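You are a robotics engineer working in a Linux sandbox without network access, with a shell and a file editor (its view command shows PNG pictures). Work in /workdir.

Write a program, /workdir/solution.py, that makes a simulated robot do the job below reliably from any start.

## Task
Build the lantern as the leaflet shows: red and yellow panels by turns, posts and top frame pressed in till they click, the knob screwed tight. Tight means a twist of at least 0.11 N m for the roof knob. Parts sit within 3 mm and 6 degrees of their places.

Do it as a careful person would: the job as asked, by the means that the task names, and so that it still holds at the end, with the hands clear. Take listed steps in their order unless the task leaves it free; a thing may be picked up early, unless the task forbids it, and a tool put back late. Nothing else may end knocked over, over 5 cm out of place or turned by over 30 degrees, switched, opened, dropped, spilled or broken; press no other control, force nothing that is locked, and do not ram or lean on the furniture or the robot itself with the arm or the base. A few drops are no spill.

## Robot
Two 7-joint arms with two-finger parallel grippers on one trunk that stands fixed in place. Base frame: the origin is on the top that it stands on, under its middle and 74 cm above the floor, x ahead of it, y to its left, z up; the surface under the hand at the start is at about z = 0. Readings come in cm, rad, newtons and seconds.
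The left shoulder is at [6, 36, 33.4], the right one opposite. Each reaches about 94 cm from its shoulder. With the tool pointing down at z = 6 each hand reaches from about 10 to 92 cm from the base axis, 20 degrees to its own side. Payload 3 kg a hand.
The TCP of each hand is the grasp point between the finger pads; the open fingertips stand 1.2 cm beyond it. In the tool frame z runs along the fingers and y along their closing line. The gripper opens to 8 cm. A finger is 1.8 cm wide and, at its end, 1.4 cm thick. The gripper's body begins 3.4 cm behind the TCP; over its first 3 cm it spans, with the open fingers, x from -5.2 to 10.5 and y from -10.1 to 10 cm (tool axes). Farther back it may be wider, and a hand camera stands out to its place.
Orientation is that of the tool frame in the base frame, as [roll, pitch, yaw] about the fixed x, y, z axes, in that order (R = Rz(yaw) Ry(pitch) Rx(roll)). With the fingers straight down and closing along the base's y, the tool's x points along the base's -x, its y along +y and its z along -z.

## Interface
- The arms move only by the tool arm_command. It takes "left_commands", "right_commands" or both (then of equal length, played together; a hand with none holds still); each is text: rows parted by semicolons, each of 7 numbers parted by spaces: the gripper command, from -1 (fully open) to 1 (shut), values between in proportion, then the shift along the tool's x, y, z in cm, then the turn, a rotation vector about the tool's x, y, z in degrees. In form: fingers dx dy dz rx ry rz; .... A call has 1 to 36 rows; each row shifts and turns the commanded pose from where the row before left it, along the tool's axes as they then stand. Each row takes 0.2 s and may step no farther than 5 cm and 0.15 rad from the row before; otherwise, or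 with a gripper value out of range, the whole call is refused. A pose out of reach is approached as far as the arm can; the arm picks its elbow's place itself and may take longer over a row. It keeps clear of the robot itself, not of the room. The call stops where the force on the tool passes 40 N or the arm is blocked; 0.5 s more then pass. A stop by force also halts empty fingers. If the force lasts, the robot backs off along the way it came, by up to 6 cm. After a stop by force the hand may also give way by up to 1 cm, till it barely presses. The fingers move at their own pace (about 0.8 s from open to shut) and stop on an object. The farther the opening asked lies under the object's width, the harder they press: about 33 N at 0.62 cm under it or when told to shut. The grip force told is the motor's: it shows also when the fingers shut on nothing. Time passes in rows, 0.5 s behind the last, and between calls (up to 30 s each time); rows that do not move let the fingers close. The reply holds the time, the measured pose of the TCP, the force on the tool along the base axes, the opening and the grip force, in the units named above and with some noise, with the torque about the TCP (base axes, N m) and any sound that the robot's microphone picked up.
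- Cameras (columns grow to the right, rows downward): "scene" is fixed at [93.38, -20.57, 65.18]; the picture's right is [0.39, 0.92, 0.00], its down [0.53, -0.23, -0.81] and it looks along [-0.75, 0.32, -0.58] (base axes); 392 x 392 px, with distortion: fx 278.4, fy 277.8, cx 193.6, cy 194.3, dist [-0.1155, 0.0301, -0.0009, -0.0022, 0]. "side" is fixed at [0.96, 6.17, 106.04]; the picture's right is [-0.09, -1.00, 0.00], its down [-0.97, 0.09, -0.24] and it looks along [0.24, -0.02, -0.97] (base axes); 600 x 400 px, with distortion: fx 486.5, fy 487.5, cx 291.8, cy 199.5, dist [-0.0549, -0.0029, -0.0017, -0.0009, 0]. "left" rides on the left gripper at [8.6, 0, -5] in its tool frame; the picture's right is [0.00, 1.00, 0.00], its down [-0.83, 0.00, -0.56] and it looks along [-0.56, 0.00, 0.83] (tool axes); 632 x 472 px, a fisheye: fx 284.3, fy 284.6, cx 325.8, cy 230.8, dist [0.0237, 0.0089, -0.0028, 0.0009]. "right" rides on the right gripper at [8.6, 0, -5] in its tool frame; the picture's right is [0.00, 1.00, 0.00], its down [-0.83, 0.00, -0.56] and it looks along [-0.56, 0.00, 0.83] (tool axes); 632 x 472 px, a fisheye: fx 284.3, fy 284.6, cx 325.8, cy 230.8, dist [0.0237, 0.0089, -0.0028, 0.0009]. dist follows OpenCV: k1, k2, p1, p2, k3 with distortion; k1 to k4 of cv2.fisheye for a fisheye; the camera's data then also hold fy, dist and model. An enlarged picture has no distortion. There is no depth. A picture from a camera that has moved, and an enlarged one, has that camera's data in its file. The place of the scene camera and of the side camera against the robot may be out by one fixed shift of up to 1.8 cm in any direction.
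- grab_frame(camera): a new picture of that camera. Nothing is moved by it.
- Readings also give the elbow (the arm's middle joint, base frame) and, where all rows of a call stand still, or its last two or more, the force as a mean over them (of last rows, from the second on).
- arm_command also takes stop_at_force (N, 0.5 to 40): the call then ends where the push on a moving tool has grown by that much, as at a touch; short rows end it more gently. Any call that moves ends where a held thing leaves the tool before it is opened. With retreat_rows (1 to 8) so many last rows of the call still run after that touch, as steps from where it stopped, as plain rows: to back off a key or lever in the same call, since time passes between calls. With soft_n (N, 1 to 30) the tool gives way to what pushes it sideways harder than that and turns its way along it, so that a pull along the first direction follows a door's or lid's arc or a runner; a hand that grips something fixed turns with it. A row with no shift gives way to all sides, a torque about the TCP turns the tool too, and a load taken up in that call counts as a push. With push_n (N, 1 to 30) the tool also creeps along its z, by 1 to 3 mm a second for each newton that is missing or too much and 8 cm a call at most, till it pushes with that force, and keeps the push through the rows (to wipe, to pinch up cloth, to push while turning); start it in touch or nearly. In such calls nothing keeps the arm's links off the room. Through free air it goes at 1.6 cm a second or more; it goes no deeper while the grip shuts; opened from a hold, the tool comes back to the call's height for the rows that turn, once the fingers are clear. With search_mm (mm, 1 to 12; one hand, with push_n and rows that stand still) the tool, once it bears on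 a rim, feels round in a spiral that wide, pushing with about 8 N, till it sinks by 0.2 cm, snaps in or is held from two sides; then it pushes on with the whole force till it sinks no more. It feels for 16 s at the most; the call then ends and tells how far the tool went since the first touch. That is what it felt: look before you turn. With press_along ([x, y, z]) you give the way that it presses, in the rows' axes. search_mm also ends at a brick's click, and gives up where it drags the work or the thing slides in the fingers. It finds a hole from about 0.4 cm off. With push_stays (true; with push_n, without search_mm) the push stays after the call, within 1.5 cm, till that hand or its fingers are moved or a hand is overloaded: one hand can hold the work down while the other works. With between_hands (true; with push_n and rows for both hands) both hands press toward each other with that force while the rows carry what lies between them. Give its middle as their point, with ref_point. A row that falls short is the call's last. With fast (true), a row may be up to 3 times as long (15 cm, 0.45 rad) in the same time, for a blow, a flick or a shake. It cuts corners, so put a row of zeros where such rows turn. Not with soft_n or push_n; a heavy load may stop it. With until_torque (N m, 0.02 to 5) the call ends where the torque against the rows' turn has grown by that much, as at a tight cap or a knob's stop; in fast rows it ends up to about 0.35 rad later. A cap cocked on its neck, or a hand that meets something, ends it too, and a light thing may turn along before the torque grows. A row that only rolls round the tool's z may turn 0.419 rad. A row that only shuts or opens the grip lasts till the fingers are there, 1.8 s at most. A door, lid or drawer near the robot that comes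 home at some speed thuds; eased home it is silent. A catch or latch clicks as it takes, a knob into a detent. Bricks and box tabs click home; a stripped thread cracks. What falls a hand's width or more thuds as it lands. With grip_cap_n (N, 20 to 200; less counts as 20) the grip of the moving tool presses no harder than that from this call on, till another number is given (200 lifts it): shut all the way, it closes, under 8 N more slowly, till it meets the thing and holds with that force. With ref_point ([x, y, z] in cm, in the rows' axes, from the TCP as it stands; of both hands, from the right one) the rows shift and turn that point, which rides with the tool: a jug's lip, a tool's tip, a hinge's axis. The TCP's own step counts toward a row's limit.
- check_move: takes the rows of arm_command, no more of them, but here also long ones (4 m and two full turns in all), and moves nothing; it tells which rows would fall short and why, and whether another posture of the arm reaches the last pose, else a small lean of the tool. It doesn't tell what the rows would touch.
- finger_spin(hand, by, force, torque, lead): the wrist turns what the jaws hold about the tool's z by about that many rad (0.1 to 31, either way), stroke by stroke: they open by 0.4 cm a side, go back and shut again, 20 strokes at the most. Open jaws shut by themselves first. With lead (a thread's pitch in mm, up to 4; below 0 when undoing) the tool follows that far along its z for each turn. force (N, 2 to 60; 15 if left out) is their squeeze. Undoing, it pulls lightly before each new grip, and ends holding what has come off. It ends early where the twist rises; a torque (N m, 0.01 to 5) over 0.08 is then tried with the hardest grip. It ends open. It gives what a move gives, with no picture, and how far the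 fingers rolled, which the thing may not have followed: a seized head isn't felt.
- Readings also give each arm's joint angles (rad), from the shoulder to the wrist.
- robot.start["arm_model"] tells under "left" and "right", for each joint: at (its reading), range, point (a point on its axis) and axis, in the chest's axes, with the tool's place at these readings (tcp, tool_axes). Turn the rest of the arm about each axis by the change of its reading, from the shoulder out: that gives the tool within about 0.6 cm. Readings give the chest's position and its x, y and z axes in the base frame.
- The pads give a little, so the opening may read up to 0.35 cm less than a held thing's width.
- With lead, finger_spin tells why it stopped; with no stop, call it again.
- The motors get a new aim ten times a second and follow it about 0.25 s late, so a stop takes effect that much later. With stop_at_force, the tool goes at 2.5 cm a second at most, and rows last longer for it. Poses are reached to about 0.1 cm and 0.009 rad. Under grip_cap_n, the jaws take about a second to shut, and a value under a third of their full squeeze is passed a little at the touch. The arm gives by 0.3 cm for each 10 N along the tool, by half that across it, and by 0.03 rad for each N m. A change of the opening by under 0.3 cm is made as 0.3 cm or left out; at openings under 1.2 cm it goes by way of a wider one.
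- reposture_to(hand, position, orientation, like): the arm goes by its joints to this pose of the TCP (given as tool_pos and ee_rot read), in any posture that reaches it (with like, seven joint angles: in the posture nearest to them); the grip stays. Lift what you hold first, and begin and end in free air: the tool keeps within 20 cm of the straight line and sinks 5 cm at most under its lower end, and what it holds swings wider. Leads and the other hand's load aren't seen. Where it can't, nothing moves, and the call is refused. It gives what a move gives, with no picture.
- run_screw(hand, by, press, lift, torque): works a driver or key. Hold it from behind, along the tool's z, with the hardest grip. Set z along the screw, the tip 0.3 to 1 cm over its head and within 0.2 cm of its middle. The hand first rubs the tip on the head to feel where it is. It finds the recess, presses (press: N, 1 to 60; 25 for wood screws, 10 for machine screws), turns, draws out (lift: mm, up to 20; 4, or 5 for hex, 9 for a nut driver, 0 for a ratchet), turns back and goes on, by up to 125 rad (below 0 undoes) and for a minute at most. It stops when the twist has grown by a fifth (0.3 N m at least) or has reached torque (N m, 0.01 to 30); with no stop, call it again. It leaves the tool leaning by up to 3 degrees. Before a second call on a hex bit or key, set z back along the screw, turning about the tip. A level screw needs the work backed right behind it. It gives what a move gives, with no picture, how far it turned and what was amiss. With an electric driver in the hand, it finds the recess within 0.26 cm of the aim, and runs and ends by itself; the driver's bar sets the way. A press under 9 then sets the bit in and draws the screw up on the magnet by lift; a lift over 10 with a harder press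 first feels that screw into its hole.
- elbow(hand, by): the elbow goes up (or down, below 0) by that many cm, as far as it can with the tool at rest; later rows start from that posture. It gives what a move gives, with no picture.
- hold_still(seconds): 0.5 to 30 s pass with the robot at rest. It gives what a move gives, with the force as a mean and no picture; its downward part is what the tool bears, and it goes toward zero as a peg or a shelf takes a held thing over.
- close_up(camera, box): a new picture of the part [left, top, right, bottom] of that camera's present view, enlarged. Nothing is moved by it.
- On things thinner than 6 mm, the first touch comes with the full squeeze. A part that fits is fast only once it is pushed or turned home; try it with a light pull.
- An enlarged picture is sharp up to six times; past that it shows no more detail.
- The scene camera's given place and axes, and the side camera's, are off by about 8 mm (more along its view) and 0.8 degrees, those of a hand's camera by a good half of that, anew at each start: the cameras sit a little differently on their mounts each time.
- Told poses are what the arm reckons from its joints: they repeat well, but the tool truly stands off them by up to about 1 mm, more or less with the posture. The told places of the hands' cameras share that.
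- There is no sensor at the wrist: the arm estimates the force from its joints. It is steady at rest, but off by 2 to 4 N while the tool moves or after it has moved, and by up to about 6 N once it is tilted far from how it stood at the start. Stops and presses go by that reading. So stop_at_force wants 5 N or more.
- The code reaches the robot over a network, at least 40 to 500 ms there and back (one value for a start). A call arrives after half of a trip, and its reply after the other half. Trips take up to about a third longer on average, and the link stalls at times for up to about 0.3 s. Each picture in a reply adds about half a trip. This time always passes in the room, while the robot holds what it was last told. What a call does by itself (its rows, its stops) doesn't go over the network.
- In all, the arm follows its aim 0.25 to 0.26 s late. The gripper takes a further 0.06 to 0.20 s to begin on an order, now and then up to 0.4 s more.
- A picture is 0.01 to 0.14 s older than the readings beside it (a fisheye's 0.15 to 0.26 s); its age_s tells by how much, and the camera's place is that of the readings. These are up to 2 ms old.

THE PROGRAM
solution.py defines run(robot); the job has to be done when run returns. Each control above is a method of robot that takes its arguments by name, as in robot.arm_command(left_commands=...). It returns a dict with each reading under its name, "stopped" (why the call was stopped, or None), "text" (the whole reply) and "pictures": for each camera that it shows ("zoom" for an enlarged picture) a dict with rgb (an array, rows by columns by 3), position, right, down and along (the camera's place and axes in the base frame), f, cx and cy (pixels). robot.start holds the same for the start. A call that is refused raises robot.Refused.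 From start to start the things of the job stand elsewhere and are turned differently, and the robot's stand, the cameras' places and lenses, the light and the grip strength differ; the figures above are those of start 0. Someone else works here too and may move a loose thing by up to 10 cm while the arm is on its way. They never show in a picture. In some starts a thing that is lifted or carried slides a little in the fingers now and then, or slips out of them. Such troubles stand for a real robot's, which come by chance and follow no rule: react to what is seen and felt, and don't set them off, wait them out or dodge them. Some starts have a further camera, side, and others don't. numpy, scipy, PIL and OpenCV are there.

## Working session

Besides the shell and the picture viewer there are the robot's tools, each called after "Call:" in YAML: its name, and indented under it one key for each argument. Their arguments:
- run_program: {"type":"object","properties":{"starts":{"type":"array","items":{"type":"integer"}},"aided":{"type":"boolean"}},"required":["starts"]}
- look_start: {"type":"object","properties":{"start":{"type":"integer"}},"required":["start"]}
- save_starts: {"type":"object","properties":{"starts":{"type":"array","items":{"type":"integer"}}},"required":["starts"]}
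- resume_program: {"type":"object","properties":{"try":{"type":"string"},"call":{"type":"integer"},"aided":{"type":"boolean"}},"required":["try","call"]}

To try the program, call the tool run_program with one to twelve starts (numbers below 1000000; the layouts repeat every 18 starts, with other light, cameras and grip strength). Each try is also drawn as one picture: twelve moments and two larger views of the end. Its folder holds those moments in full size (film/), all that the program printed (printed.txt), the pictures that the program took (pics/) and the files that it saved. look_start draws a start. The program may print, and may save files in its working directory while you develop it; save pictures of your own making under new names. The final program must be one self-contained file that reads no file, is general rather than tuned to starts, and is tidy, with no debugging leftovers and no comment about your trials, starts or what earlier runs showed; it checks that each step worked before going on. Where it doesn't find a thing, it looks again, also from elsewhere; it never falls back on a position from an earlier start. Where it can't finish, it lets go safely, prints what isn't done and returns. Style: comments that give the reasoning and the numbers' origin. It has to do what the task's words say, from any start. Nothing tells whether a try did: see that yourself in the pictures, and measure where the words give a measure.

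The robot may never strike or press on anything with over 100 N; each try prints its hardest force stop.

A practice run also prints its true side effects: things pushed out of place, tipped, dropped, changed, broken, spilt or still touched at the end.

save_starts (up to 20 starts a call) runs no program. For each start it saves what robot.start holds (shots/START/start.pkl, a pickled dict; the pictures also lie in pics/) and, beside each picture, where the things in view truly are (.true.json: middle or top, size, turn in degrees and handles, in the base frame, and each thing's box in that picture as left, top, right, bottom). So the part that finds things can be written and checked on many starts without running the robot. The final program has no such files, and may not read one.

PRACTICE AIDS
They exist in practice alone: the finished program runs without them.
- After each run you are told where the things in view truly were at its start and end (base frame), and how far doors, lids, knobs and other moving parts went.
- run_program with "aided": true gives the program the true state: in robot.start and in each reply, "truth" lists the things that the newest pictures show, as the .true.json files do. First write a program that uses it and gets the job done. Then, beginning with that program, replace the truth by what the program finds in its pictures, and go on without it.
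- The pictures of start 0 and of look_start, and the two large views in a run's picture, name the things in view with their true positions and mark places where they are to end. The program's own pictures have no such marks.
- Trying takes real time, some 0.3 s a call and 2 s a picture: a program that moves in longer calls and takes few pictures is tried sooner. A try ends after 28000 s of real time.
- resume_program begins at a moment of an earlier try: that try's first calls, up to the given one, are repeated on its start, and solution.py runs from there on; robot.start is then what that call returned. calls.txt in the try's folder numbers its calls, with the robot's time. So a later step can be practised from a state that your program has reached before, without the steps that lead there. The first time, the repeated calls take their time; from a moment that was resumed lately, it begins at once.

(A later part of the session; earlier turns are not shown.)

```bash
cd /workdir && sed -n 420,664p src/7_job*
```

```text
    def put(self, thing, seats):
        """Brings the held part to its goal and lets go. The offsets that it tries are steps of about
        the play that the parts have; a panel has the least of it across its faces."""
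        arm, kind = self.held.arm, thing.kind
        for misses, along in enumerate((0, 0, 0.15, -0.15)):
            self.aim(thing, doubtful=misses % 2 == 1)
            if not self.planner.still_fits(thing, self.held):
                self.held = self.planner.choose_again(thing, self.held, seats) or self.held
                self.aim(thing)
            if isinstance(kind, Panel):
                offsets = lattice([along], [0, 0.13, -0.13, 0.26, -0.26], [0])
            else:
                offsets = [np.zeros(3), *circle(0.13 + 0.05 * misses, 0, 4, 45 * misses)]
            # A first miss on the lantern, which is measured afresh, more likely comes from a slide.
            if self.lower(thing, offsets if misses or self.held.seat is None else offsets[:1]):
                break
        else:
            raise Setback(f"the {kind.name} doesn't go in")
        way, tool = self.held, arm.pose
        if kind is KNOB and way.seat is not None:
            way = self.screw(way)
        thing.pose = way.goal
        self.let_go(way)
        if way.seat is None:
            thing.known = self.table.racked(thing)
            thing.set_down += 1
        else:
            if not kind.fitting.clicks and kind is not KNOB:
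                self.verify(thing, way, tool)
            self.table.things.remove(thing)
            self.table.lantern.kind = Lantern((*self.table.lantern.kind.parts, (kind, way.seat)))

    def let_go(self, way):
        arm, self.held = way.arm, None
        if way.width < 0.5:
            # A panel tips over against its slot's wall from 1.6 degrees on. Jaws that open by only
            # 0.16 cm a side keep it under that till it has come to rest.
            arm.set_width(0.62)
            self.link.call("hold_still", seconds=1)
            arm.follow([raised(arm.pose, height) for height in np.arange(0.5, 3.1, 0.5)])
        else:
            arm.set_width(min(OPEN, way.width + 2 * FINGER_ROOM))
            arm.follow([raised(arm.pose, 3)], stop_at_force=12)
        arm.fingers = -1.0 if way.width > 2 else arm.fingers
        arm.follow([raised(arm.pose, LOOK_DISTANCE - 3)])

    def verify(self, thing, way, tool):
        """Looks whether a part that doesn't click sits in its place. A panel that leans is taken
        again with the tool pose it went in with, which sets it upright."""
        arm, panel, missed = way.arm, way.width < 0.5, 0
        for _ in range(5):
            arm.fingers, look = -1.0, raised(tool, LOOK_DISTANCE)
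            if panel or missed:
                arm.follow([self.planner.aside(arm, look, (5 + 2 * missed) * look[:3, 1], thing)])
            arm.rest()
            pose = self.eyes.sight_seated(arm, thing)
            if pose is None:
                missed += 1
                if missed == 3:
                    # It was felt to go home, so it counts as out only if it shows somewhere else.
                    thing.known = False
                    if self.eyes.locate(thing) and length(thing.middle - Thing(thing.kind, way.goal).middle) > 1.5:
                        raise Setback(f"the {thing.kind.name} hasn't stayed in its place")
                    return
            elif panel and angle_between(pose[:3, 2], UP) > 2:
                note("  LEANS")  #DEV
                arm.fingers = 1 - 2.4 / 4       # its top may be 0.7 cm aside
                arm.follow([look])
                arm.settle(raised(tool, 4))
                if not arm.follow([tool], stop_at_force=8):
                    arm.set_width(0)
                self.let_go(way)
            else:
                return

    def screw(self, way):
        """Turns the knob down its thread, stroke by stroke; returns the way with its new seat.

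        The hand pushes down as it turns, or the whole lantern would turn along from 0.15 N m on.
        The torque reading is noisy and now and then ends a stroke for nothing, so the knob counts
        as home only when two more strokes meet the same twist at once, or five if that is early."""
        arm, turned, firm = way.arm, 0.0, 0
        axis, height = shift(*(arm.pose @ way.hold)[:2, 3]), arm.pose[2, 3]

        def stroke(degrees, **options):
            room, local = arm.roll_room(), inverse(axis) @ arm.pose
            stopped = arm.follow([axis @ turn("z", -angle) @ local for angle in np.arange(0, min(room, degrees), 7)],
                                 push_n=10, **options)
            note(" stroke", room, room - arm.roll_room(), turned, stopped and stopped[:18], describe(arm.pose), arm.reading("wrist_torque"), arm.reading("contact_force"), arm.width, [(o["centre"], o["yaw"]) for o in arm.link.readings.get("truth", []) if "base" in o["name"]])  #DEV
            return room - arm.roll_room(), stopped

        def regrip():
            # Once the push is off, the hand sinks, so it is brought back to the knob's height.
            arm.set_width(way.width + 0.8)
            arm.roll(arm.roll_room() - STROKE)
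            sunk = THREAD_DEPTH * min(1.0, turned / THREAD_TURN)
            tool = axis @ shift(0, 0, height - sunk) @ downward(heading(-arm.pose[:3, 0]))
            arm.follow([raised(tool, 1.0), tool])
            arm.settle(tool, 0.06)
            arm.set_width(0)
            note(" regrip", describe(arm.pose), arm.width)  #DEV
            if abs(arm.width - way.width) > 0.3:
                raise Unfinished("the knob isn't between the fingers")

        for _ in range(30):
            gained, stopped = stroke(STROKE, until_torque=TWIST)
            turned += gained
            firm = firm + 1 if stopped and gained < 22 else int(bool(stopped))
            if firm >= (3 if turned > 0.88 * THREAD_TURN else 6):
                break
            regrip()
        else:
            raise Unfinished("the knob doesn't get tight")
        # A last pull, which needs no sensing: squeezing with 20 N, the jaws slip at about 0.29 N m.
        stroke(25, grip_cap_n=20)
        seat = raised(way.seat, -THREAD_DEPTH)
        return way._replace(seat=seat, goal=self.table.lantern.pose @ seat)

    def put_back(self, thing):
        """Frees the hand by the way that is surest to be open: back to where the part came from."""
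        self.held = self.held._replace(goal=thing.pose, seat=None)
        try:
            self.put(thing, [])
        except Setback:
            if self.held:
                thing.pose = self.set_down()

    def set_down(self):
        """Lets go of the held part where it first touches, straight below; returns its pose there."""
        way = self.held
        way.arm.follow([raised(way.arm.pose, -way.arm.pose[2, 3])], stop_at_force=6)
        pose = way.arm.pose @ way.hold
        self.let_go(way)
        return pose

    def move(self, thing, seats):
        """Moves the thing into one of the seats, or else to a place that allows a better grip.
        Returns False if there is no way to take it."""
        way = None
        try:
            for stray in (self.table.lantern, thing):
                if not stray.known and not self.eyes.locate(stray):
                    raise Unfinished(f"the {stray.kind.name} can't be found")
            way = self.planner.choose(thing, seats)
            if way is None:
                thing.known = False
                return False
            self.pick(thing, way)
            self.put(thing, seats)
        except Setback as setback:
            print(f"Trying again: {setback}.")
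            note("SETBACK", setback)  #DEV
            if self.held:
                self.put_back(thing)
            if way:
                thing.failed.append((way.arm, way.tool))
            thing.known = False
        return True

    def drag(self, thing):
        """Draws a fallen part toward the open, with the shut fingertips on it. Returns False if
        there is no way to do that."""
        plan = thing.pose[2, 2] < 0.97 and self.planner.choose_drag(thing)
        if not plan:
            return False
        arm, tool, step = plan
        try:
            arm.fingers = -1.0
            self.planner.go(arm, backed(tool, LOOK_DISTANCE))
            arm.set_width(0)
            if not arm.follow([raised(tool, 2)], stop_at_force=6):
                arm.follow([raised(tool, -1.5)], stop_at_force=5)
            note(" drag touch", describe(arm.pose), step_between(tool, arm.pose)[:3], arm.reading("contact_force"))  #DEV
            start = arm.pose
            arm.follow([shift(*step) @ start], push_n=5, press_along=[float(v) for v in -start[2, :3]], stop_at_force=12)
            note(" dragged", describe(arm.pose), step_between(start, arm.pose)[:3], arm.reading("contact_force"), arm.link.readings["text"][:200])  #DEV
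            thing.pose = shift(*(arm.pose - start)[:2, 3]) @ thing.pose
            arm.follow([raised(arm.pose, 2), backed(raised(arm.pose, 2), LOOK_DISTANCE - 2)])
        except Setback as setback:
            print(f"Trying again: {setback}.")
        arm.fingers, thing.known = -1.0, False
        return True

    def make_room(self, thing):
        """For a part that no grip can move: drags it out or, every third time, clears away what is in its way."""
        occupant = self.planner.at_rack_end(thing)
        if occupant and self.move(occupant, []):
            return
        thing.stuck += 1
        if thing.stuck % 3 and self.drag(thing):
            return
        for _ in range(2):      # what is in its way may be hemmed in too
            thing = self.planner.in_the_way(thing)
            note("in the way", thing and thing.kind.name, thing and describe(thing.pose))  #DEV
            if thing is None or self.move(thing, []) or self.drag(thing):
                return

    def install(self, kind, seats):
        """Puts one more part of this kind into one of the seats."""
        free = [seat for seat in seats if not self.table.lantern.kind.has(kind, seat)]
        for _ in range(20):
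            # Taking the farthest first frees the racks' far places for those that need a new grip.
            thing = max(self.table.of(kind), key=lambda t: (not self.table.racked(t) or t.set_down > 0, t.pose[0, 3]))
            note("=====", kind.name, describe(thing.pose), self.link.readings["clock"], "call", self.link.count); checkpoint(self)  #DEV
            if not self.move(thing, free):
                self.make_room(thing)
            if thing not in self.table.things:
                return
        raise Unfinished(f"the {kind.name} couldn't be put in")

    def survey(self):
        for _ in range(4):
            try:
                return self.eyes.survey()
            except Setback as setback:
                print(f"Looking again: {setback}.")
                note("SETBACK", setback)  #DEV
        raise Unfinished("the parts can't be made out")

    def missing(self):
        """The names of the parts that aren't in yet."""
        built = self.table.lantern.kind if self.table.lantern else Lantern()
        return [kind.name for kind, seats in STEPS for seat in seats if not built.has(kind, seat)]

    def finish(self):
        """Sets down whatever is still held, and takes both hands away."""
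        if self.held:
            self.set_down()
        try:
            self.planner.use(None)
        except Setback as setback:
            print(f"The hands stay where they are: {setback}.")


def run(robot):
    builder = Builder(robot)
    try:
        builder.survey()
        for kind, seats in STEPS:
            for _ in seats:
                builder.install(kind, seats)
        print("The lantern is built.")
    except Unfinished as reason:
        print(f"Stopped, as {reason}. Not put in: {', '.join(builder.missing())}.")
    builder.finish()
```

```bash
cd /workdir && sed -n 270,325p src/6_planner*; cat src/5_arm*
```

```text
            costs[holder.side * (thing.middle[1] - tools[:, 1, 3]) < 12] = np.inf
        options = []
        for arm in (arm for arm in self.arms if arm is not holder):
            total = costs + self.costs(arm, tools, OPEN, obstacles) + (arm not in self.busy)
            options += [(cost, arm, tool) for cost, tool in zip(total, tools)]
        return self.first_reachable(options)

    # ---- grips and goals

    def picks(self, thing, *without):
        """Ways to take the thing, with their costs; they have no goal yet."""
        kind, obstacles = thing.kind, self.obstacles(thing, *without)
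        if isinstance(kind, Panel) and abs(thing.pose[2, 1]) > 0.9:
            # A flat panel is only 0.3 cm thick, so the fingertips may touch what it lies on.
            obstacles[obstacles[:, 2] + obstacles[:, 3] < thing.middle[2] + 0.4, 3] -= 0.45
        pose, fallen = thing.pose if kind.period else squared(thing.pose), thing.pose[2, 2] < 0.9
        # A light part that lies free turns into line as the jaws close, so they may come askew.
        slews = (0, -15, 15, -30, 30) if kind in (KNOB, POST) and abs(pose[2, 2]) < 0.3 else (0,)
        # What lies on another thing may leave the fingertips only 0.3 cm to go past its middle.
        depths = (np.inf, 0.3) if fallen and kind.small else (np.inf,)
        found = []
        for grip, slew, depth in itertools.product(kind.grips + (kind.spare_grips if fallen else []), slews, depths):
            opening = min(OPEN, max(1.4, grip.width + 2 * FINGER_ROOM + 0.06 * abs(slew)))
            turned = shift(*thing.middle) @ turn("z", slew) @ shift(*-thing.middle) @ pose
            spun = np.array([turned @ turn("z", spin) @ grip.frame for spin in grip.spins])
            tilts = np.array([downward(0, tilt) for tilt in range(-180, 180, 10 if in_the_open(pose) else 5)])
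            tools = (spun @ tilts[:, None]).reshape(-1, 4, 4)
            # A low part is taken as deep as the top under it lets the fingertips go; a flat one
            # with the fingertips on that top.
            floor = self.table.floor(tools[:, :3, 3])
            floor += 0.15 * (tools[:, 2, 3] > floor + 0.4)
            if tools[0, 2, 3] - depth < floor[0] + 0.2 and np.isfinite(depth):
                continue
            lift = np.maximum(0, np.maximum(floor, tools[:, 2, 3] - depth) - lowest(tools, opening))
            tools[:, 2, 3] += lift
            slant = np.abs(tools[:, 2, 1])
            fits = np.flatnonzero((lift < 1.4) & (slant < (0.75 if kind.period else 0.35)) & (tools[:, 2, 2] < 0.1))
            fits = fits[hand_gaps(tools[fits], opening, thing.spheres) > 0.1]
            if not len(fits):
                continue
            gaps = [hand_gaps(np.array([backed(tool, distance) for tool in tools[fits]]), opening, obstacles)
                    for distance in (2.0, 4.5, LOOK_DISTANCE)]
            on_the_way = crowding(np.min(gaps, axis=0), 0.15, 0.6)
            for arm in self.arms:
                costs = np.full(len(tools), np.inf)
                costs[fits] = self.costs(arm, tools[fits], opening, obstacles) + on_the_way
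                costs += grip.cost + 5 * lift + 5 * slant + abs(slew) / 12 + 0.3 * (arm not in self.busy)
                for row in np.arange(len(tools)).reshape(len(tilts), -1):
                    found += [(costs[k], Way(arm, tools[k], inverse(tools[k]) @ turned, grip.width, opening, None, None))
                              for k in row[np.argsort(costs[row])[:4]] if np.isfinite(costs[k])]
        return found

    def goals(self, thing, seats):
        """Where the thing may go: groups of (cost, pose, seat), the cheapest first in each.
        Setting it down for a new grip costs extra."""
        kind, extra = thing.kind, 6.0 + 6 * thing.set_down

# ------------------------------------------------------------------------------------------------
# The hand's shape, and the arms
# ------------------------------------------------------------------------------------------------

OPEN = 8.0
SHOULDER_HEIGHT = 33.4
# The robot's fixed parts: the two arm pedestals with their shoulders, and the mast with its foot
# and bracket.
PEDESTALS = np.vstack([balls(lattice([6], [-36, 36], np.arange(3, 36, 4)), 8.0), balls(lattice([1], [-36, 36], [3, 8]), 8.0),
                       balls(lattice([6], [-36, 36], [SHOULDER_HEIGHT - 2]), 12.1)])
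MAST = np.vstack([balls(lattice([0], [0], [2, 3]), 5.6), balls(lattice([0], [0], [7]), 3.5),
                  balls(lattice(np.arange(-9, 3, 1.5), [-1.5, 1.5], [10]), 2.0),
                  balls(np.linspace([-2.4, 0, 12], [-9.3, 1.3, 60], 25), 3.0)])


def downward(yaw, pitch=0.0):
    """Fingers down and camera toward -x, then pitched so that the camera rises, then yawed."""
    return turn("z", yaw) @ turn("y", 180 + pitch)


def hand_boxes(width):
    """The hand as boxes in the tool frame: rows of middle and half size."""
    inner = width / 2
    spans = [(-1.7, 1.7, -10.2, 10.2, -5.0, -3.4), (-2.3, 2.3, -10.2, 10.2, -10.3, -5.0),      # palm
             (-5.2, -2.3, -1.7, 1.7, -8.5, -4.5), (2.3, 7.5, -1.5, 1.5, -10.3, -6.5),          # bracket
             (7.5, 11.0, -1.5, 1.5, -8.5, -4.4), (-4.4, 4.4, -4.4, 4.4, -18.0, -10.3)]         # camera, flange
    for near, far, low, high in ((0.0, 1.4, -0.9, 1.2), (0.1, 2.0, -2.0, -0.9), (0.3, 2.6, -3.4, -2.0)):
        spans += [(-0.9, 0.9, inner + near, inner + far, low, high),
                  (-0.9, 0.9, -inner - far, -inner - near, low, high)]
    spans = np.array(spans, np.float32)
    return (spans[:, ::2] + spans[:, 1::2]) / 2, (spans[:, 1::2] - spans[:, ::2]) / 2


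def finger_spheres(width):
    return np.array([[x, side * (width / 2 + out), z, 0.7] for side in (-1, 1) for x in (-0.35, 0.35)
                     for out, z in ((0.7, 0.6), (0.7, -0.3), (1.2, -1.2), (1.7, -2.1), (1.9, -3.0))])


def hand_gaps(tools, width, spheres):
    """For each tool pose the least distance from the hand to the spheres; at most 10."""
    gaps = np.full(len(tools), 10.0)
    for k in range(0, len(tools), 50):
        batch = tools[k:k + 50]
        near = spheres[(length(spheres[:, None, :3] - batch[:, :3, 3]).min(1) < 22 + spheres[:, 3])]
        if len(near):
            local = apply(inverse(batch), near[:, :3]).astype(np.float32)
            for middle, half in zip(*hand_boxes(width)):
                outside = np.maximum(np.abs(local - middle) - half, 0)
                gaps[k:k + 50] = np.minimum(gaps[k:k + 50], (np.sqrt(np.einsum("ijk,ijk->ij", outside, outside))
                                                             - near[:, 3]).min(1))
    return gaps


def pedestal_room(tools):
    """How much nearer to its pedestals the robot would let the hand come. check_move shows that it
    keeps the palm 14.5 cm from their axes, and the camera 12.7 cm."""
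    points = apply(tools, np.array([[0, -6, -5.1], [0, 0, -5.1], [0, 6, -5.1], [8.6, 0, -7.1]]))
    distances = np.hypot(points[..., 0] - 6, np.abs(points[..., 1]) - 36)
    return (np.where(points[..., 2] < 50, distances, 30) - [14.5, 14.5, 14.5, 12.7]).min(1)


def lowest(tools, width):
    """The height of the hand's lowest point."""
    middles, halves = hand_boxes(width)
    return (apply(tools, middles)[..., 2] - np.abs(tools[:, 2, :3]) @ halves.T).min(1)


def sphere_gap(these, those):
    if not len(these) or not len(those):
        return np.inf
    return (cdist(these[:, :3], those[:, :3]) - these[:, 3:] - those[:, 3]).min()


def raised(pose, height):
    return shift(0, 0, height) @ pose


def backed(tool, distance):
    """The tool pose drawn back, halfway between straight up and along its fingers."""
    return shift(*distance * unit(UP - tool[:3, 2])) @ tool


def rows_through(poses, fingers):
    """The command rows that lead through the poses."""
    steps = [step_between(np.eye(4), inverse(a) @ b) for a, b in zip(poses, poses[1:])]
    return [" ".join(f"{v:.4f}" for v in (fingers, *step[:3], *np.degrees(step[3:]))) for step in steps]


class Link:
    """The line to the robot. It keeps the newest readings and counts the clicks heard."""

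    def __init__(self, robot):
        self.robot, self.readings, self.clicks = robot, dict(robot.start), 0

    def call(self, control, **arguments):
        reply = getattr(self.robot, control)(**arguments)
        self.readings.update(reply)
        self.count = getattr(self, "count", 0) + 1  #DEV
        if control != "check_move" and (reply["stopped"] or "heard" in reply["text"] or "reach" in reply["text"]): note("   !", self.count, control, [r[:110] for r in reply["text"].splitlines() if r.startswith(("stopped", "heard")) or "reach" in r])  #DEV
        self.clicks += any(row.startswith("heard") and ("snap" in row or "click" in row)
                           for row in reply["text"].splitlines())
        return reply


class Arm:
    # Ranges (rad) of the joints that limit this job: shoulder lift, elbow, wrist pitch and roll.
    LIFT, ELBOW, PITCH, ROLL = 1.728, (0.105, 3.037), (-0.576, 3.124), (-3.648, 2.077)

    def __init__(self, link, name):
        self.link, self.name = link, name
        self.side = 1 if name == "left" else -1
        self.shoulder = np.array([6.0, 36.0 * self.side, SHOULDER_HEIGHT])
        self.fingers = -1.0
        self.way_back = []      # the poses by which it came into a tight place, last first
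        self.mount, self.table = np.zeros(6), None
        self.lens = View(link.robot.start["pictures"][name], self.mount)
        self.camera = inverse(self.pose) @ self.lens.told

    def reading(self, name):
        return np.array(self.link.readings[f"{self.name}_{name}"], float)

    @property
    def pose(self):
        pose = shift(*self.reading("tool_pos"))
        pose[:3, :3] = Rotation.from_euler("xyz", self.reading("ee_rot")).as_matrix()
        return pose

    @property
    def width(self):
        return float(self.reading("gripper_width"))

    @property
    def shut(self):
        return self.fingers == 1

    # ---- kinematics; the link lengths are those of robot.start["arm_model"]

    @property
    def spheres(self):
        """The arm as it stands, from the shoulder to the palm."""
        flange = self.pose @ shift(0, 0, -20.7)
        wrist = flange @ turn("z", self.side * np.degrees(self.reading("joint angles")[6])) @ shift(8.8)
        bones = [self.shoulder, self.reading("elbow"), wrist[:3, 3], flange[:3, 3], apply(self.pose, -12 * UP[None])[0]]
        palm = apply(self.pose, np.vstack([lattice([0], [-8, -4, 0, 4, 8], [-6.5]), [[9, 0, -6.5], [0, 0, -2]]]))
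        return np.vstack([balls(np.linspace(a, b, 6), 6.0) for a, b in zip(bones, bones[1:])] + [balls(palm, 3.0)])

    def postures(self, tools):
        """The easiest posture for each tool pose: its strain (infinite if there is none), the
        wrist's roll, and points along the wrist and forearm. With the roll given, the other joints
        follow in closed form, so all rolls are tried."""
        rolls = np.linspace(*self.ROLL, 67)[1:-1]
        wrists = tools[:, None] @ np.array([shift(0, 0, -20.7) @ turn("z", self.side * np.degrees(roll)) @ shift(8.8)
                                            for roll in rolls])
        axes, centres = wrists[..., :3, :3], wrists[..., :3, 3]
        x, y, z = np.einsum("nkij,nki->jnk", axes, self.shoulder - centres)
        upper, fore = np.hypot(8.25, 31.6), np.hypot(8.25, 38.4)
        with np.errstate(invalid="ignore"):
            elbow = (np.arctan(8.25 / 31.6) + np.arctan(8.25 / 38.4)
                     + np.arccos((x * x + y * y + z * z - upper ** 2 - fore ** 2) / (2 * upper * fore)))
            out = 8.25 * (1 - np.cos(elbow)) + 31.6 * np.sin(elbow)
            back = -8.25 * np.sin(elbow) - 31.6 * np.cos(elbow) - 38.4
            twist = -np.arcsin(y / out)
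        pitch = (np.arctan2(out * np.cos(twist), back) - np.arctan2(x, z) + 1.5) % (2 * np.pi) - 1.5
        across = 8.25 * np.cos(twist)
        local = np.stack([across * np.cos(pitch) + 38.4 * np.sin(pitch), -8.25 * np.sin(twist),
                          across * np.sin(pitch) - 38.4 * np.cos(pitch)], -1)
        elbows = centres + np.einsum("nkij,nkj->nki", axes, local)
        rise = (elbows[..., 2] - SHOULDER_HEIGHT) / upper
        spare = np.minimum.reduce([self.ELBOW[1] - elbow, elbow - 0.6, pitch - self.PITCH[0], self.PITCH[1] - pitch,
                                   np.broadcast_to(np.minimum(rolls - self.ROLL[0], self.ROLL[1] - rolls), x.shape),
                                   rise + 0.1])
        strain = 3 * np.clip(1 - spare / 0.4, 0, 1) ** 2 + 0.4 * twist ** 2 + 0.6 * (1 - rise)
        strain = np.where(spare > 0, strain, np.inf)
        best = np.arange(len(tools)), np.argmin(strain, 1)
        wrist, flange = centres[best], apply(tools, -20.7 * UP[None])[:, 0]
        links = [flange, (flange + wrist) / 2] + [wrist + part * (elbows[best] - wrist) for part in (0, 0.15, 0.3, 0.5)]
        return strain[best], rolls[best[1]], np.nan_to_num(np.stack(links, 1))

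    def attitude(self, pose, roll):
        """The pose as position, lean and yaw. The yaw counts on past a half turn as the wrist's roll
        does, so that going straight between two attitudes never crosses the roll's end stop."""
        axis = np.cross(-UP, pose[:3, 2])
        lean = unit(axis) * np.radians(angle_between(-UP, pose[:3, 2]))
        yaw = heading(Rotation.from_rotvec(-lean).apply(-pose[:3, 0]))
        expected = heading(pose[:3, 3] - self.shoulder) + self.side * np.degrees(roll)
        return np.r_[pose[:3, 3], lean, expected + wrapped(yaw - expected)]

    def swing(self, start, goal, roll=None):
        """Poses from start to goal, turning the way round that the wrist allows."""
        rolls = self.postures(np.array([start, goal]))[1]
        first, last = self.attitude(start, rolls[0] if roll is None else roll), self.attitude(goal, rolls[1])
        steps = 1 + int(max(abs(last[6] - first[6]) / 40, np.degrees(length(last[3:6] - first[3:6])) / 25))
        return [nudged(downward(key[6]), key[:6]) for key in np.linspace(first, last, steps + 1)[1:]]

    # ---- moving

    def reaches(self, path):
        """Asks the robot, whose own reckoning of its joints and its body has the last word."""
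        try:
            rows = ";".join(rows_through([self.pose, *path], self.fingers))
            return "fall short" not in self.link.call("check_move", **{f"{self.name}_commands": rows})["text"]
        except self.link.robot.Refused:
            return False

    def follow(self, path, **options):
        """Goes through the poses; returns why it ended early, or None. The rows start from the
        measured pose, so each move also takes out the error that the one before left."""
        rows = rows_through(subdivided([self.pose, *path], 4.5, 7.5), self.fingers)
        for k in range(0, len(rows), 36):
            reply = self.link.call("arm_command", **{f"{self.name}_commands": ";".join(rows[k:k + 36])}, **options)
            if reply["stopped"] or "out of reach" in reply["text"]:
                return reply["stopped"] or "out of reach"
        return None

    def roll_room(self):
        """How far the wrist can still roll clockwise, in degrees, keeping 40 from its end stop."""
        roll = self.reading("joint angles")[6]
        return np.degrees(roll - self.ROLL[0] if self.side > 0 else self.ROLL[1] - roll) - 40

    def roll(self, degrees):
        """A pure roll may take rows three times as long as other turns."""
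        count = 1 + int(abs(degrees) / 22)
        rows = [f"{self.fingers:.4f} 0 0 0 0 0 {degrees / count:.4f}"] * count
        self.link.call("arm_command", **{f"{self.name}_commands": ";".join(rows)})

    def is_at(self, pose):
        error = step_between(self.pose, pose)
        return length(error[:3]) < 1.5 and length(error[3:]) < 0.1

    def settle(self, pose, within=0.035):
        """Joint friction leaves a move up to 0.1 cm aside. That repeats when the hand comes down
        the same way again, so it can be taken out, and stays out as the hand goes on down."""
        for _ in range(4):
            error = step_between(self.pose, pose)
            note("    settle", error)  #DEV
            if length(error[:2]) < within and length(error[3:]) < 0.006:
                break
            self.follow([raised(pose, 1.0), pose])

    @property
    def twisted(self):
        """Passing near its own shoulder, the arm swings its elbow out sideways and leaves it there."""
        return abs(self.reading("joint angles")[2]) > 0.6

    def reposture(self, pose):
        """Goes to the pose by the joints, ending with the elbow up. The hand has to be high in free air."""
        facing = -self.side * np.radians(heading(pose[:3, 3] - self.shoulder))
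        like = [facing, 0.0, 0.0, 2.3, 0.0, 1.0, self.postures(pose[None])[1][0]]
        try:
            self.link.call("reposture_to", hand=self.name, position=[float(v) for v in pose[:3, 3]],
                           orientation=[float(v) for v in Rotation.from_matrix(pose[:3, :3]).as_euler("xyz")],
                           like=[float(v) for v in like])
        except self.link.robot.Refused as refusal:
            print(f"The {self.name} arm keeps its posture: {refusal}")

    def rest(self):
        """A picture is up to 0.26 s older than its readings, so the arm must have come to rest."""
        self.link.call("hold_still", seconds=0.5)

    def set_width(self, width):
        self.fingers = 1 - width / 4
        self.follow([self.pose])

    # ---- looking

    def picture(self, reply, name, blockers):
        view = View(reply["pictures"][name], self.mount)
        self.link.pictures = getattr(self.link, "pictures", 0) + 1; view.number, view.truth, view.tool = self.link.pictures, reply.get("truth"), self.pose  #DEV
        view.blockers = np.vstack([moved_balls(self.pose, finger_spheres(self.width)), blockers])
        view.palm = (self.pose @ turn("y", -68))[:3, 0]     # it begins 70 degrees from the fingers' direction
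        return view

    def glance(self, blockers=NO_BALLS):
        return self.picture(self.link.call("grab_frame", camera=self.name), self.name, blockers)

    def zoom(self, points, blockers=NO_BALLS):
        """An enlarged picture that holds the points. It shows at most 50 px to the cm, as the
        models are true only to about 0.03 cm, and at most the sixfold size (a box of 105 px)."""
        local = apply(inverse(self.pose @ self.camera @ nudged(np.eye(4), self.mount)), points)
        pixels, size = self.lens.pixels(local), np.array(self.lens.rgb.shape[1::-1])
        low, high = np.clip(pixels.min(0), 0, size), np.clip(pixels.max(0), 0, size)
        finest = size[0] / 2 * self.lens.picture["f"] / length(local.mean(0)) / 50
        half = np.clip(max((high - low).max() / 2 + 15, finest), 53, 190)
        middle = np.clip((low + high) / 2, half, size - half)
        box = [int(v) for v in (*(middle - half), *(middle + half))]
        return self.picture(self.link.call("close_up", camera=self.name, box=box), "zoom", blockers)
```

```bash
cd /workdir && cat dev/harness.txt; echo ------; cat /tmp/h2.py; echo ------; cat dev/cp.py; echo -----; cat dev/t8.py; echo ----; cat src/0_dev.txt; cat dev/build.py
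```

```text
_BASES = {0: [31.3, 5.1], 1: [41.2, 0.1], 2: [36.3, 0.5], 3: [33.5, -0.4], 4: [39.3, -10.6], 5: [38.5, -10.5], 6: [35.8, 0.6], 7: [33.1, -4.9], 8: [33.8, 6.5], 9: [27.5, 5.7], 10: [30.5, 4.4], 11: [36.5, 5.5], 12: [32.5, -0.9], 13: [39.4, -6.1], 14: [35.4, -10.0], 15: [36.5, -4.8], 16: [39.0, 0.0], 17: [27.8, -5.6]}
def _layout(robot):
    base = [o for o in robot.start["truth"] if "base" in o["name"]][0]["centre"]
    return min(_BASES, key=lambda l: length(np.array(base[:2]) - _BASES[l]))
_PLAN, _BUILDER = [], []
def _let_fall(arm, poses, part, width):
    rows = rows_through(poses, arm.fingers); k = int(part * (len(rows) - 1))
    rows = rows[:k] + rows_through(poses[k:k + 3], 1 - min(8, width + 1.5) / 4)
    for j in range(0, len(rows), 36): arm.link.call("arm_command", **{f"{arm.name}_commands": ";".join(rows[j:j + 36])})
    arm.rest(); arm.set_width(0)
_travel = Planner.travel
def _dropping(self, arm, goal, load=None):
    if load and _PLAN and _PLAN[0][0] is load[0].kind and load[1].seat is not None and not (isinstance(_PLAN[0][1], float) and _PLAN[0][1] > 1):
        _, part = _PLAN.pop(0)
        if isinstance(part, tuple):
            note("FAKE MOVE", part)
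            lantern = self.table.lantern; lantern.pose = shift(*part) @ lantern.pose
            _BUILDER[0].held = _BUILDER[0].held._replace(goal=lantern.pose @ load[1].seat)
            return _travel(self, arm, shift(*part) @ goal, load)
        if part > 0:
            _let_fall(arm, subdivided([arm.pose, *self.route(arm, goal, load)], 4.5, 7.5), part, load[1].width)
            note("FORCED DROP", load[0].kind.name, describe(arm.pose @ load[1].hold))
            raise Setback("forced")
    _travel(self, arm, goal, load)
Planner.travel = _dropping
_lower = Builder.lower
def _lowering(self, thing, offsets):
    way = self.held
    if _PLAN and _PLAN[0][0] is thing.kind and way.seat is not None and isinstance(_PLAN[0][1], float) and _PLAN[0][1] > 1:
        _, part = _PLAN.pop(0); arm = way.arm; aimed = way.goal @ inverse(way.hold)
        poses = subdivided([arm.pose, raised(aimed, arm.pose[2, 3] - aimed[2, 3]), raised(aimed, thing.kind.fitting.depth + 0.5)], 1.5, 7.5)
        _let_fall(arm, poses, part - 1, way.width)
        note("FORCED DROP", thing.kind.name, describe(arm.pose @ way.hold))
        self.check_hold(thing)
    return _lower(self, thing, offsets)
Builder.lower = _lowering
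_whole = run
def _drops(robot, plan, kinds=None):
    _PLAN[:] = plan
    b = Builder(robot); _BUILDER.append(b)
    try:
        b.survey()
        for kind in kinds or [kind for kind, seats in STEPS for _ in seats]:
            try: b.install(kind, dict(STEPS)[kind])
            except Unfinished as reason:
                print("Stopped", reason); note("STOPPED", reason)
                if b.held or not kinds: break
                for t in b.table.of(kind):
                    if not b.table.racked(t): t.kind = Blot(kind)
    except Unfinished as reason:
        print("Stopped", reason); note("STOPPED", reason)
    b.finish()
------

_BASES = {0: [31.3, 5.1], 1: [41.2, 0.1], 2: [36.3, 0.5], 3: [33.5, -0.4], 4: [39.3, -10.6], 5: [38.5, -10.5], 6: [35.8, 0.6], 7: [33.1, -4.9], 8: [33.8, 6.5], 9: [27.5, 5.7], 10: [30.5, 4.4], 11: [36.5, 5.5], 12: [32.5, -0.9], 13: [39.4, -6.1], 14: [35.4, -10.0], 15: [36.5, -4.8], 16: [39.0, 0.0], 17: [27.8, -5.6]}
def _layout(robot):
    base = [o for o in robot.start["truth"] if "base" in o["name"]][0]["centre"]
    return min(_BASES, key=lambda l: length(np.array(base[:2]) - _BASES[l]))
_PLAN, _BUILDER = [], []
def _let_fall(arm, poses, part, width):
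    rows = rows_through(poses, arm.fingers); k = int(part * (len(rows) - 1))
    rows = rows[:k] + rows_through(poses[k:k + 3], 1 - min(8, width + 1.5) / 4)
    for j in range(0, len(rows), 36): arm.link.call("arm_command", **{f"{arm.name}_commands": ";".join(rows[j:j + 36])})
    arm.rest(); arm.set_width(0)
_travel = Planner.travel
def _dropping(self, arm, goal, load=None):
    if load and _PLAN and _PLAN[0][0] is load[0].kind and load[1].seat is not None and not (isinstance(_PLAN[0][1], float) and _PLAN[0][1] > 1):
        _, part = _PLAN.pop(0)
        if isinstance(part, tuple):
            note("FAKE MOVE", part)
            lantern = self.table.lantern; lantern.pose = shift(*part) @ lantern.pose
            _BUILDER[0].held = _BUILDER[0].held._replace(goal=lantern.pose @ load[1].seat)
            return _travel(self, arm, shift(*part) @ goal, load)
        if part > 0:
            _let_fall(arm, subdivided([arm.pose, *self.route(arm, goal, load)], 4.5, 7.5), part, load[1].width)
            note("FORCED DROP", load[0].kind.name, describe(arm.pose @ load[1].hold))
            raise Setback("forced")
    _travel(self, arm, goal, load)
Planner.travel = _dropping
_lower = Builder.lower
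def _lowering(self, thing, offsets):
    way = self.held
    if _PLAN and _PLAN[0][0] is thing.kind and way.seat is not None and isinstance(_PLAN[0][1], float) and _PLAN[0][1] > 1:
        _, part = _PLAN.pop(0); arm = way.arm; aimed = way.goal @ inverse(way.hold)
        poses = subdivided([arm.pose, raised(aimed, arm.pose[2, 3] - aimed[2, 3]), raised(aimed, thing.kind.fitting.depth + 0.5)], 1.5, 7.5)
        _let_fall(arm, poses, part - 1, way.width)
        note("FORCED DROP", thing.kind.name, describe(arm.pose @ way.hold))
        self.check_hold(thing)
    return _lower(self, thing, offsets)
Builder.lower = _lowering
_whole = run
def _drops(robot, plan, kinds=None):
    _PLAN[:] = plan
    b = Builder(robot); _BUILDER.append(b)
    try:
        b.survey()
        for kind in kinds or [kind for kind, seats in STEPS for _ in seats]:
            try: b.install(kind, dict(STEPS)[kind])
            except Unfinished as reason:
                print("Stopped", reason); note("STOPPED", reason)
                if b.held or not kinds: break
                for t in b.table.of(kind):
                    if not b.table.racked(t): t.kind = Blot(kind)
    except Unfinished as reason:
        print("Stopped", reason); note("STOPPED", reason)
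    b.finish()
def run(robot):
    l = _layout(robot); note("layout", l)
    if l == 4: _drops(robot, [(HOLDER, 0.5), (HOLDER, 1.3), (CANDLE, 0.6), (CANDLE, 0.8), (CANDLE, 1.5), (POST, (5, -4, 0))], [HOLDER, CANDLE, POST])
    elif l == 5: _drops(robot, [(RED, 0.55), (YELLOW, 0.7), (RED, 0.4), (YELLOW, 0.9)], [RED, YELLOW, RED, YELLOW])
    elif l == 15: _drops(robot, [(POST, 0.3), (POST, 0.7), (POST, 0.9), (POST, 1.4), (POST, 0.5)], [POST] * 5)
    else: _drops(robot, [(RED, 0.8), (FRAME, 0.7), (FRAME, 1.6), (ROOF, 0.6), (ROOF, 1.6), (KNOB, 0.9)])
------
exec(open('/workdir/dev/t1.py').read())
import glob
K={k.name:k for k in (TRAY,LEAFLET,BASE,HOLDER,CANDLE,POST,RED,YELLOW,FRAME,ROOF,KNOB)}
class R: start=pickle.load(open('/workdir/shots/0/start.pkl','rb'))
def restore(run,call):
    cp=pickle.load(open('/workdir/runs/%s/cp%04d.pkl'%(run,call),'rb'))
    b=Builder(R()); t=b.table; b.link.readings.update(cp['readings'])
    k=dict(K); k['lantern']=Lantern(tuple((K[n],np.array(p)) for n,p in cp['parts']))
    for n,p,known,sd in cp['things']:
        t.things.append(Thing(k[n],np.array(p),known)); t.things[-1].set_down=sd
    t.lantern=t.of(k['lantern'])[0]; t.stands={K[n]:list(np.array(v)) for n,v in cp['stands'].items()}; t.stands[YELLOW]=t.stands[RED]
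    t.racks=balls(np.vstack([*apply(np.array(t.stands[POST]),UP[None]),*apply(np.array(t.stands[RED]),lattice(range(-2,3),[0],[1]))]),0.7)
    for arm,(m,c,f,busy) in zip(b.arms,cp['arms']): arm.mount,arm.table,arm.fingers=np.array(m),np.array(c),f
    return b
-----
exec(open('/workdir/dev/t1.py').read())
# planner dry run with a fake robot
W=pickle.load(open('/workdir/dev/worlds.pkl','rb')); TR=pickle.load(open('/workdir/dev/truth.pkl','rb'))
K={k.name:k for k in (TRAY,LEAFLET,BASE,HOLDER,CANDLE,POST,RED,YELLOW,FRAME,ROOF,KNOB)}
class R: 
    start=pickle.load(open('/workdir/shots/0/start.pkl','rb'))
Arm.reaches=lambda s,p:True
Planner.use=lambda s,a:None
_note=note
def note(*a):
    if a[0]=='WAY': _note(*a)
def world(l):
    b=Builder(R()); tb=b.table; tb.things=[Thing(K[n],p,K[n] in (POST,RED,YELLOW,TRAY,LEAFLET,BASE)) for n,p in W[l]]
    tb.lantern=tb.of(BASE)[0]; tb.lantern.kind=Lantern()
    tb.of(CANDLE)[0].pose=tpose(TR[l]['battery candle'][0])
    sl=[t.pose for t in tb.of(RED)+tb.of(YELLOW)]; tb.stands={POST:[t.pose for t in tb.of(POST)],RED:sl,YELLOW:sl}
    tb.racks=balls(np.vstack([*apply(np.array(tb.stands[POST]),UP[None]),*apply(np.array(sl),lattice(range(-2,3),[0],[1]))]),0.7)
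    return b
def mv(b,th,free):
    tb=b.table; print('%-8s'%th.kind.name[:8],end='')
    w=b.planner.choose(th,free)
    if w is None: print('NONE',describe(th.pose)); return False
    if w.seat is not None:
        tb.things.remove(th); tb.lantern.kind=Lantern((*tb.lantern.kind.parts,(th.kind,w.seat))); return True
    th.pose=w.goal; th.set_down+=1
    if th.kind is KNOB and w.goal[2,2]>.8: th.pose=shift(*w.goal[:2,3],tb.floor(w.goal[None,:3,3])[0])
    return True
def dry(b,kind,seats):
    tb=b.table
    for rep in range(6):
        th=max(tb.of(kind),key=lambda t:(not tb.racked(t) or t.set_down>0,t.pose[0,3]))
        free=[s for s in seats if not tb.lantern.kind.has(kind,s)]
        m=th
        for _ in range(3):
            if m is None or mv(b,m,free if m is th else []): break
            m=b.planner.in_the_way(m); print('  in the way',m and m.kind.name,m and describe(m.pose))
        if th not in tb.things: return
    print('FAIL'); tb.things.remove(th); tb.lantern.kind=Lantern((*tb.lantern.kind.parts,(kind,free[0])))
if __name__=='__main__':
  for l in map(int,sys.argv[1:]):
    b=world(l); print('LAYOUT',l)
    for kind,seats in STEPS:
        for _ in seats: dry(b,kind,seats)
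----

import pickle as _pickle, time as _time
_LOG = open("log.txt", "w"); _T0 = _time.time(); _N = [0]; _FITS = []
np.set_printoptions(precision=3, suppress=True, linewidth=200)
def note(*a):
    print("%4.0f" % (_time.time() - _T0), *[round(float(v), 3) if isinstance(v, (float, np.floating)) else v for v in a], file=_LOG, flush=True)
def describe(p):
    t = angle_between(p[:3, 2], UP)
    if t > 80 and p[2, 2] < 0.1 and abs(np.linalg.det(p[:3, :3])) > 0:
        return "(%.2f %.2f %.2f t%.1f h%.0f y%.0f)" % (*p[:3, 3], 180 - t, heading(-p[:3, 2]), heading(np.cross(p[:3, 1], UP)))
    return "(%.2f %.2f %.2f T%.1f y%.1f)" % (*p[:3, 3], t, heading(p[:3, 0]))
def overlay(kind, prior, pose, fit, views, sigma, spheres, tag=""):
    _N[0] += 1
    note("  fit#%d" % _N[0], kind.name, tag, describe(pose), "step", fit.step[:3].round(2), np.degrees(fit.step[3:6]).round(1), "share %.2f n%d" % (fit.share, fit.count), "dbt", fit.doubt[:3].round(2))
    ims = []
    for v in views:
        im = v.picture["rgb"].copy()
        e = kind.outline(apply(inverse(pose), v.eye[None])[0]); P = apply(pose, e.points)
        for p, h in zip(v.project(P), hidden(v.eye, P, np.vstack([spheres, v.blockers]))):
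            if abs(p).max() < 3000: cv2.circle(im, tuple(int(a) for a in p * 16), 14, (255, 0, 255) if h else (0, 255, 0), -1, cv2.LINE_AA, 4)
        ims.append(im)
    cv2.imwrite("fit%03d.jpg" % _N[0], np.hstack(ims)[..., ::-1], [cv2.IMWRITE_JPEG_QUALITY, 85])
    _FITS.append(dict(n=_N[0], kind=kind.name, tag=tag, prior=prior, pose=pose, sigma=sigma, spheres=spheres.astype(np.float32),
                      parts=[(k.name, s) for k, s in getattr(kind, "parts", [])],
                      views=[dict(number=v.number, pose=v.pose, told=v.told, blockers=v.blockers.astype(np.float32), truth=v.truth, tool=v.tool, meta={k: x for k, x in v.picture.items() if k != "rgb"}) for v in views]))
    _pickle.dump(_FITS[-1], open("fit%03d.pkl" % _N[0], "wb"))
    t = views[-1].truth
    if t and tag == "" and kind.name == "lantern": note("      lean", [(o["name"][:4], o["tilt"]) for o in t if "panel" in o["name"] and length(np.array(o["centre"][:2]) - pose[:2, 3]) < 7], [(o["centre"], o["yaw"]) for o in t if "base" in o["name"]])
    if t and kind.name != "lantern":
        m = apply(pose, np.array([[0, 0, {"post": 6.05, "candle": 3.5, "candle holder": 1.4, "base": 1.2, "roof": 2.3, "knob": 1.9, "top frame": 3.4}.get(kind.name, 5.5)]]))[0]
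        b = min(t, key=lambda o: length(np.array(o["centre"]) - m))
        note("      truth", b["name"], "err", (m - b["centre"]).round(2), "tilt", b["tilt"], "yaw", b["yaw"])
def checkpoint(b):
    t = b.table
    _pickle.dump(dict(things=[(x.kind.name, x.pose.tolist(), bool(x.known), x.set_down) for x in t.things], parts=[(k.name, p.tolist()) for k, p in t.lantern.kind.parts],
                      stands={k.name: np.array(v).tolist() for k, v in t.stands.items()}, arms=[(a.mount.tolist(), a.table.tolist(), a.fingers, a in b.planner.busy) for a in b.arms],
                      readings={k: np.array(v).tolist() for k, v in b.link.readings.items() if k.startswith(("left_", "right_", "clock"))}, count=b.link.count), open("cp%04d.pkl" % b.link.count, "wb"))
import glob,sys,pickle,re
# build.py [final | resume RUN CALL | extra.py]
a=sys.argv[1:]; dev=a[:1]!=['final']
parts=[open(f).read() for f in sorted(glob.glob('/workdir/src/*.py'))]
if dev: parts.insert(1,open('/workdir/src/0_dev.txt').read())
s='\n'.join(p.strip('\n')+'\n\n' for p in parts).rstrip('\n')+'\n'
if not dev: s=''.join(l for l in s.splitlines(True) if '#DEV' not in l)
if a[:1]==['resume']:
    d=glob.glob('/workdir/runs/'+a[1]+'*')[0]; cp=pickle.load(open(f'{d}/cp{int(a[2]):04d}.pkl','rb'))
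    pic=pickle.load(open('/workdir/shots/0/start.pkl','rb'))
    s+='''
_CP = %r
def _restore(robot):
    K = {k.name: k for k in (TRAY, LEAFLET, BASE, HOLDER, CANDLE, POST, RED, YELLOW, FRAME, ROOF, KNOB)}
    start = dict(_CP["readings"]); start.update(robot.start); start["pictures"] = {h: robot.grab_frame(camera=h)["pictures"][h] for h in ("left", "right")}
    class R:
        def __getattr__(s, n): return start if n == "start" else getattr(robot, n)
    b = Builder(R()); t = b.table; b.link.count = _CP["count"] + 2; b.link.pictures = 2
    K["lantern"] = Lantern(tuple((K[n], np.array(p)) for n, p in _CP["parts"]))
    for n, p, known, sd in _CP["things"]:
        t.things.append(Thing(K[n], np.array(p), known)); t.things[-1].set_down = sd
    t.lantern = t.of(K["lantern"])[0]; t.stands = {K[n]: list(np.array(v)) for n, v in _CP["stands"].items()}; t.stands[YELLOW] = t.stands[RED]
    b.planner.busy = set()
    for arm, (m, c, f, busy) in zip(b.arms, _CP["arms"]):
        arm.mount, arm.table, arm.fingers = np.array(m), np.array(c), f
        if busy: b.planner.busy.add(arm)
    return b
def run(robot):
    b = _restore(robot); left = %d
    try:
        for kind, seats in STEPS:
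            for _ in range(b.missing().count(kind.name)):
                if left: b.install(kind, seats); left -= 1
    except Unfinished as r: print("Stopped", r)
    b.finish()
'''%(cp,int(a[3]) if len(a)>3 and a[3].isdigit() else 99)
if a and a[-1].endswith('.py'): s+=open(a[-1]).read()
open('/workdir/solution.py','w').write(s); compile(s,'solution.py','exec'); print(len(s.splitlines()),'lines')
```

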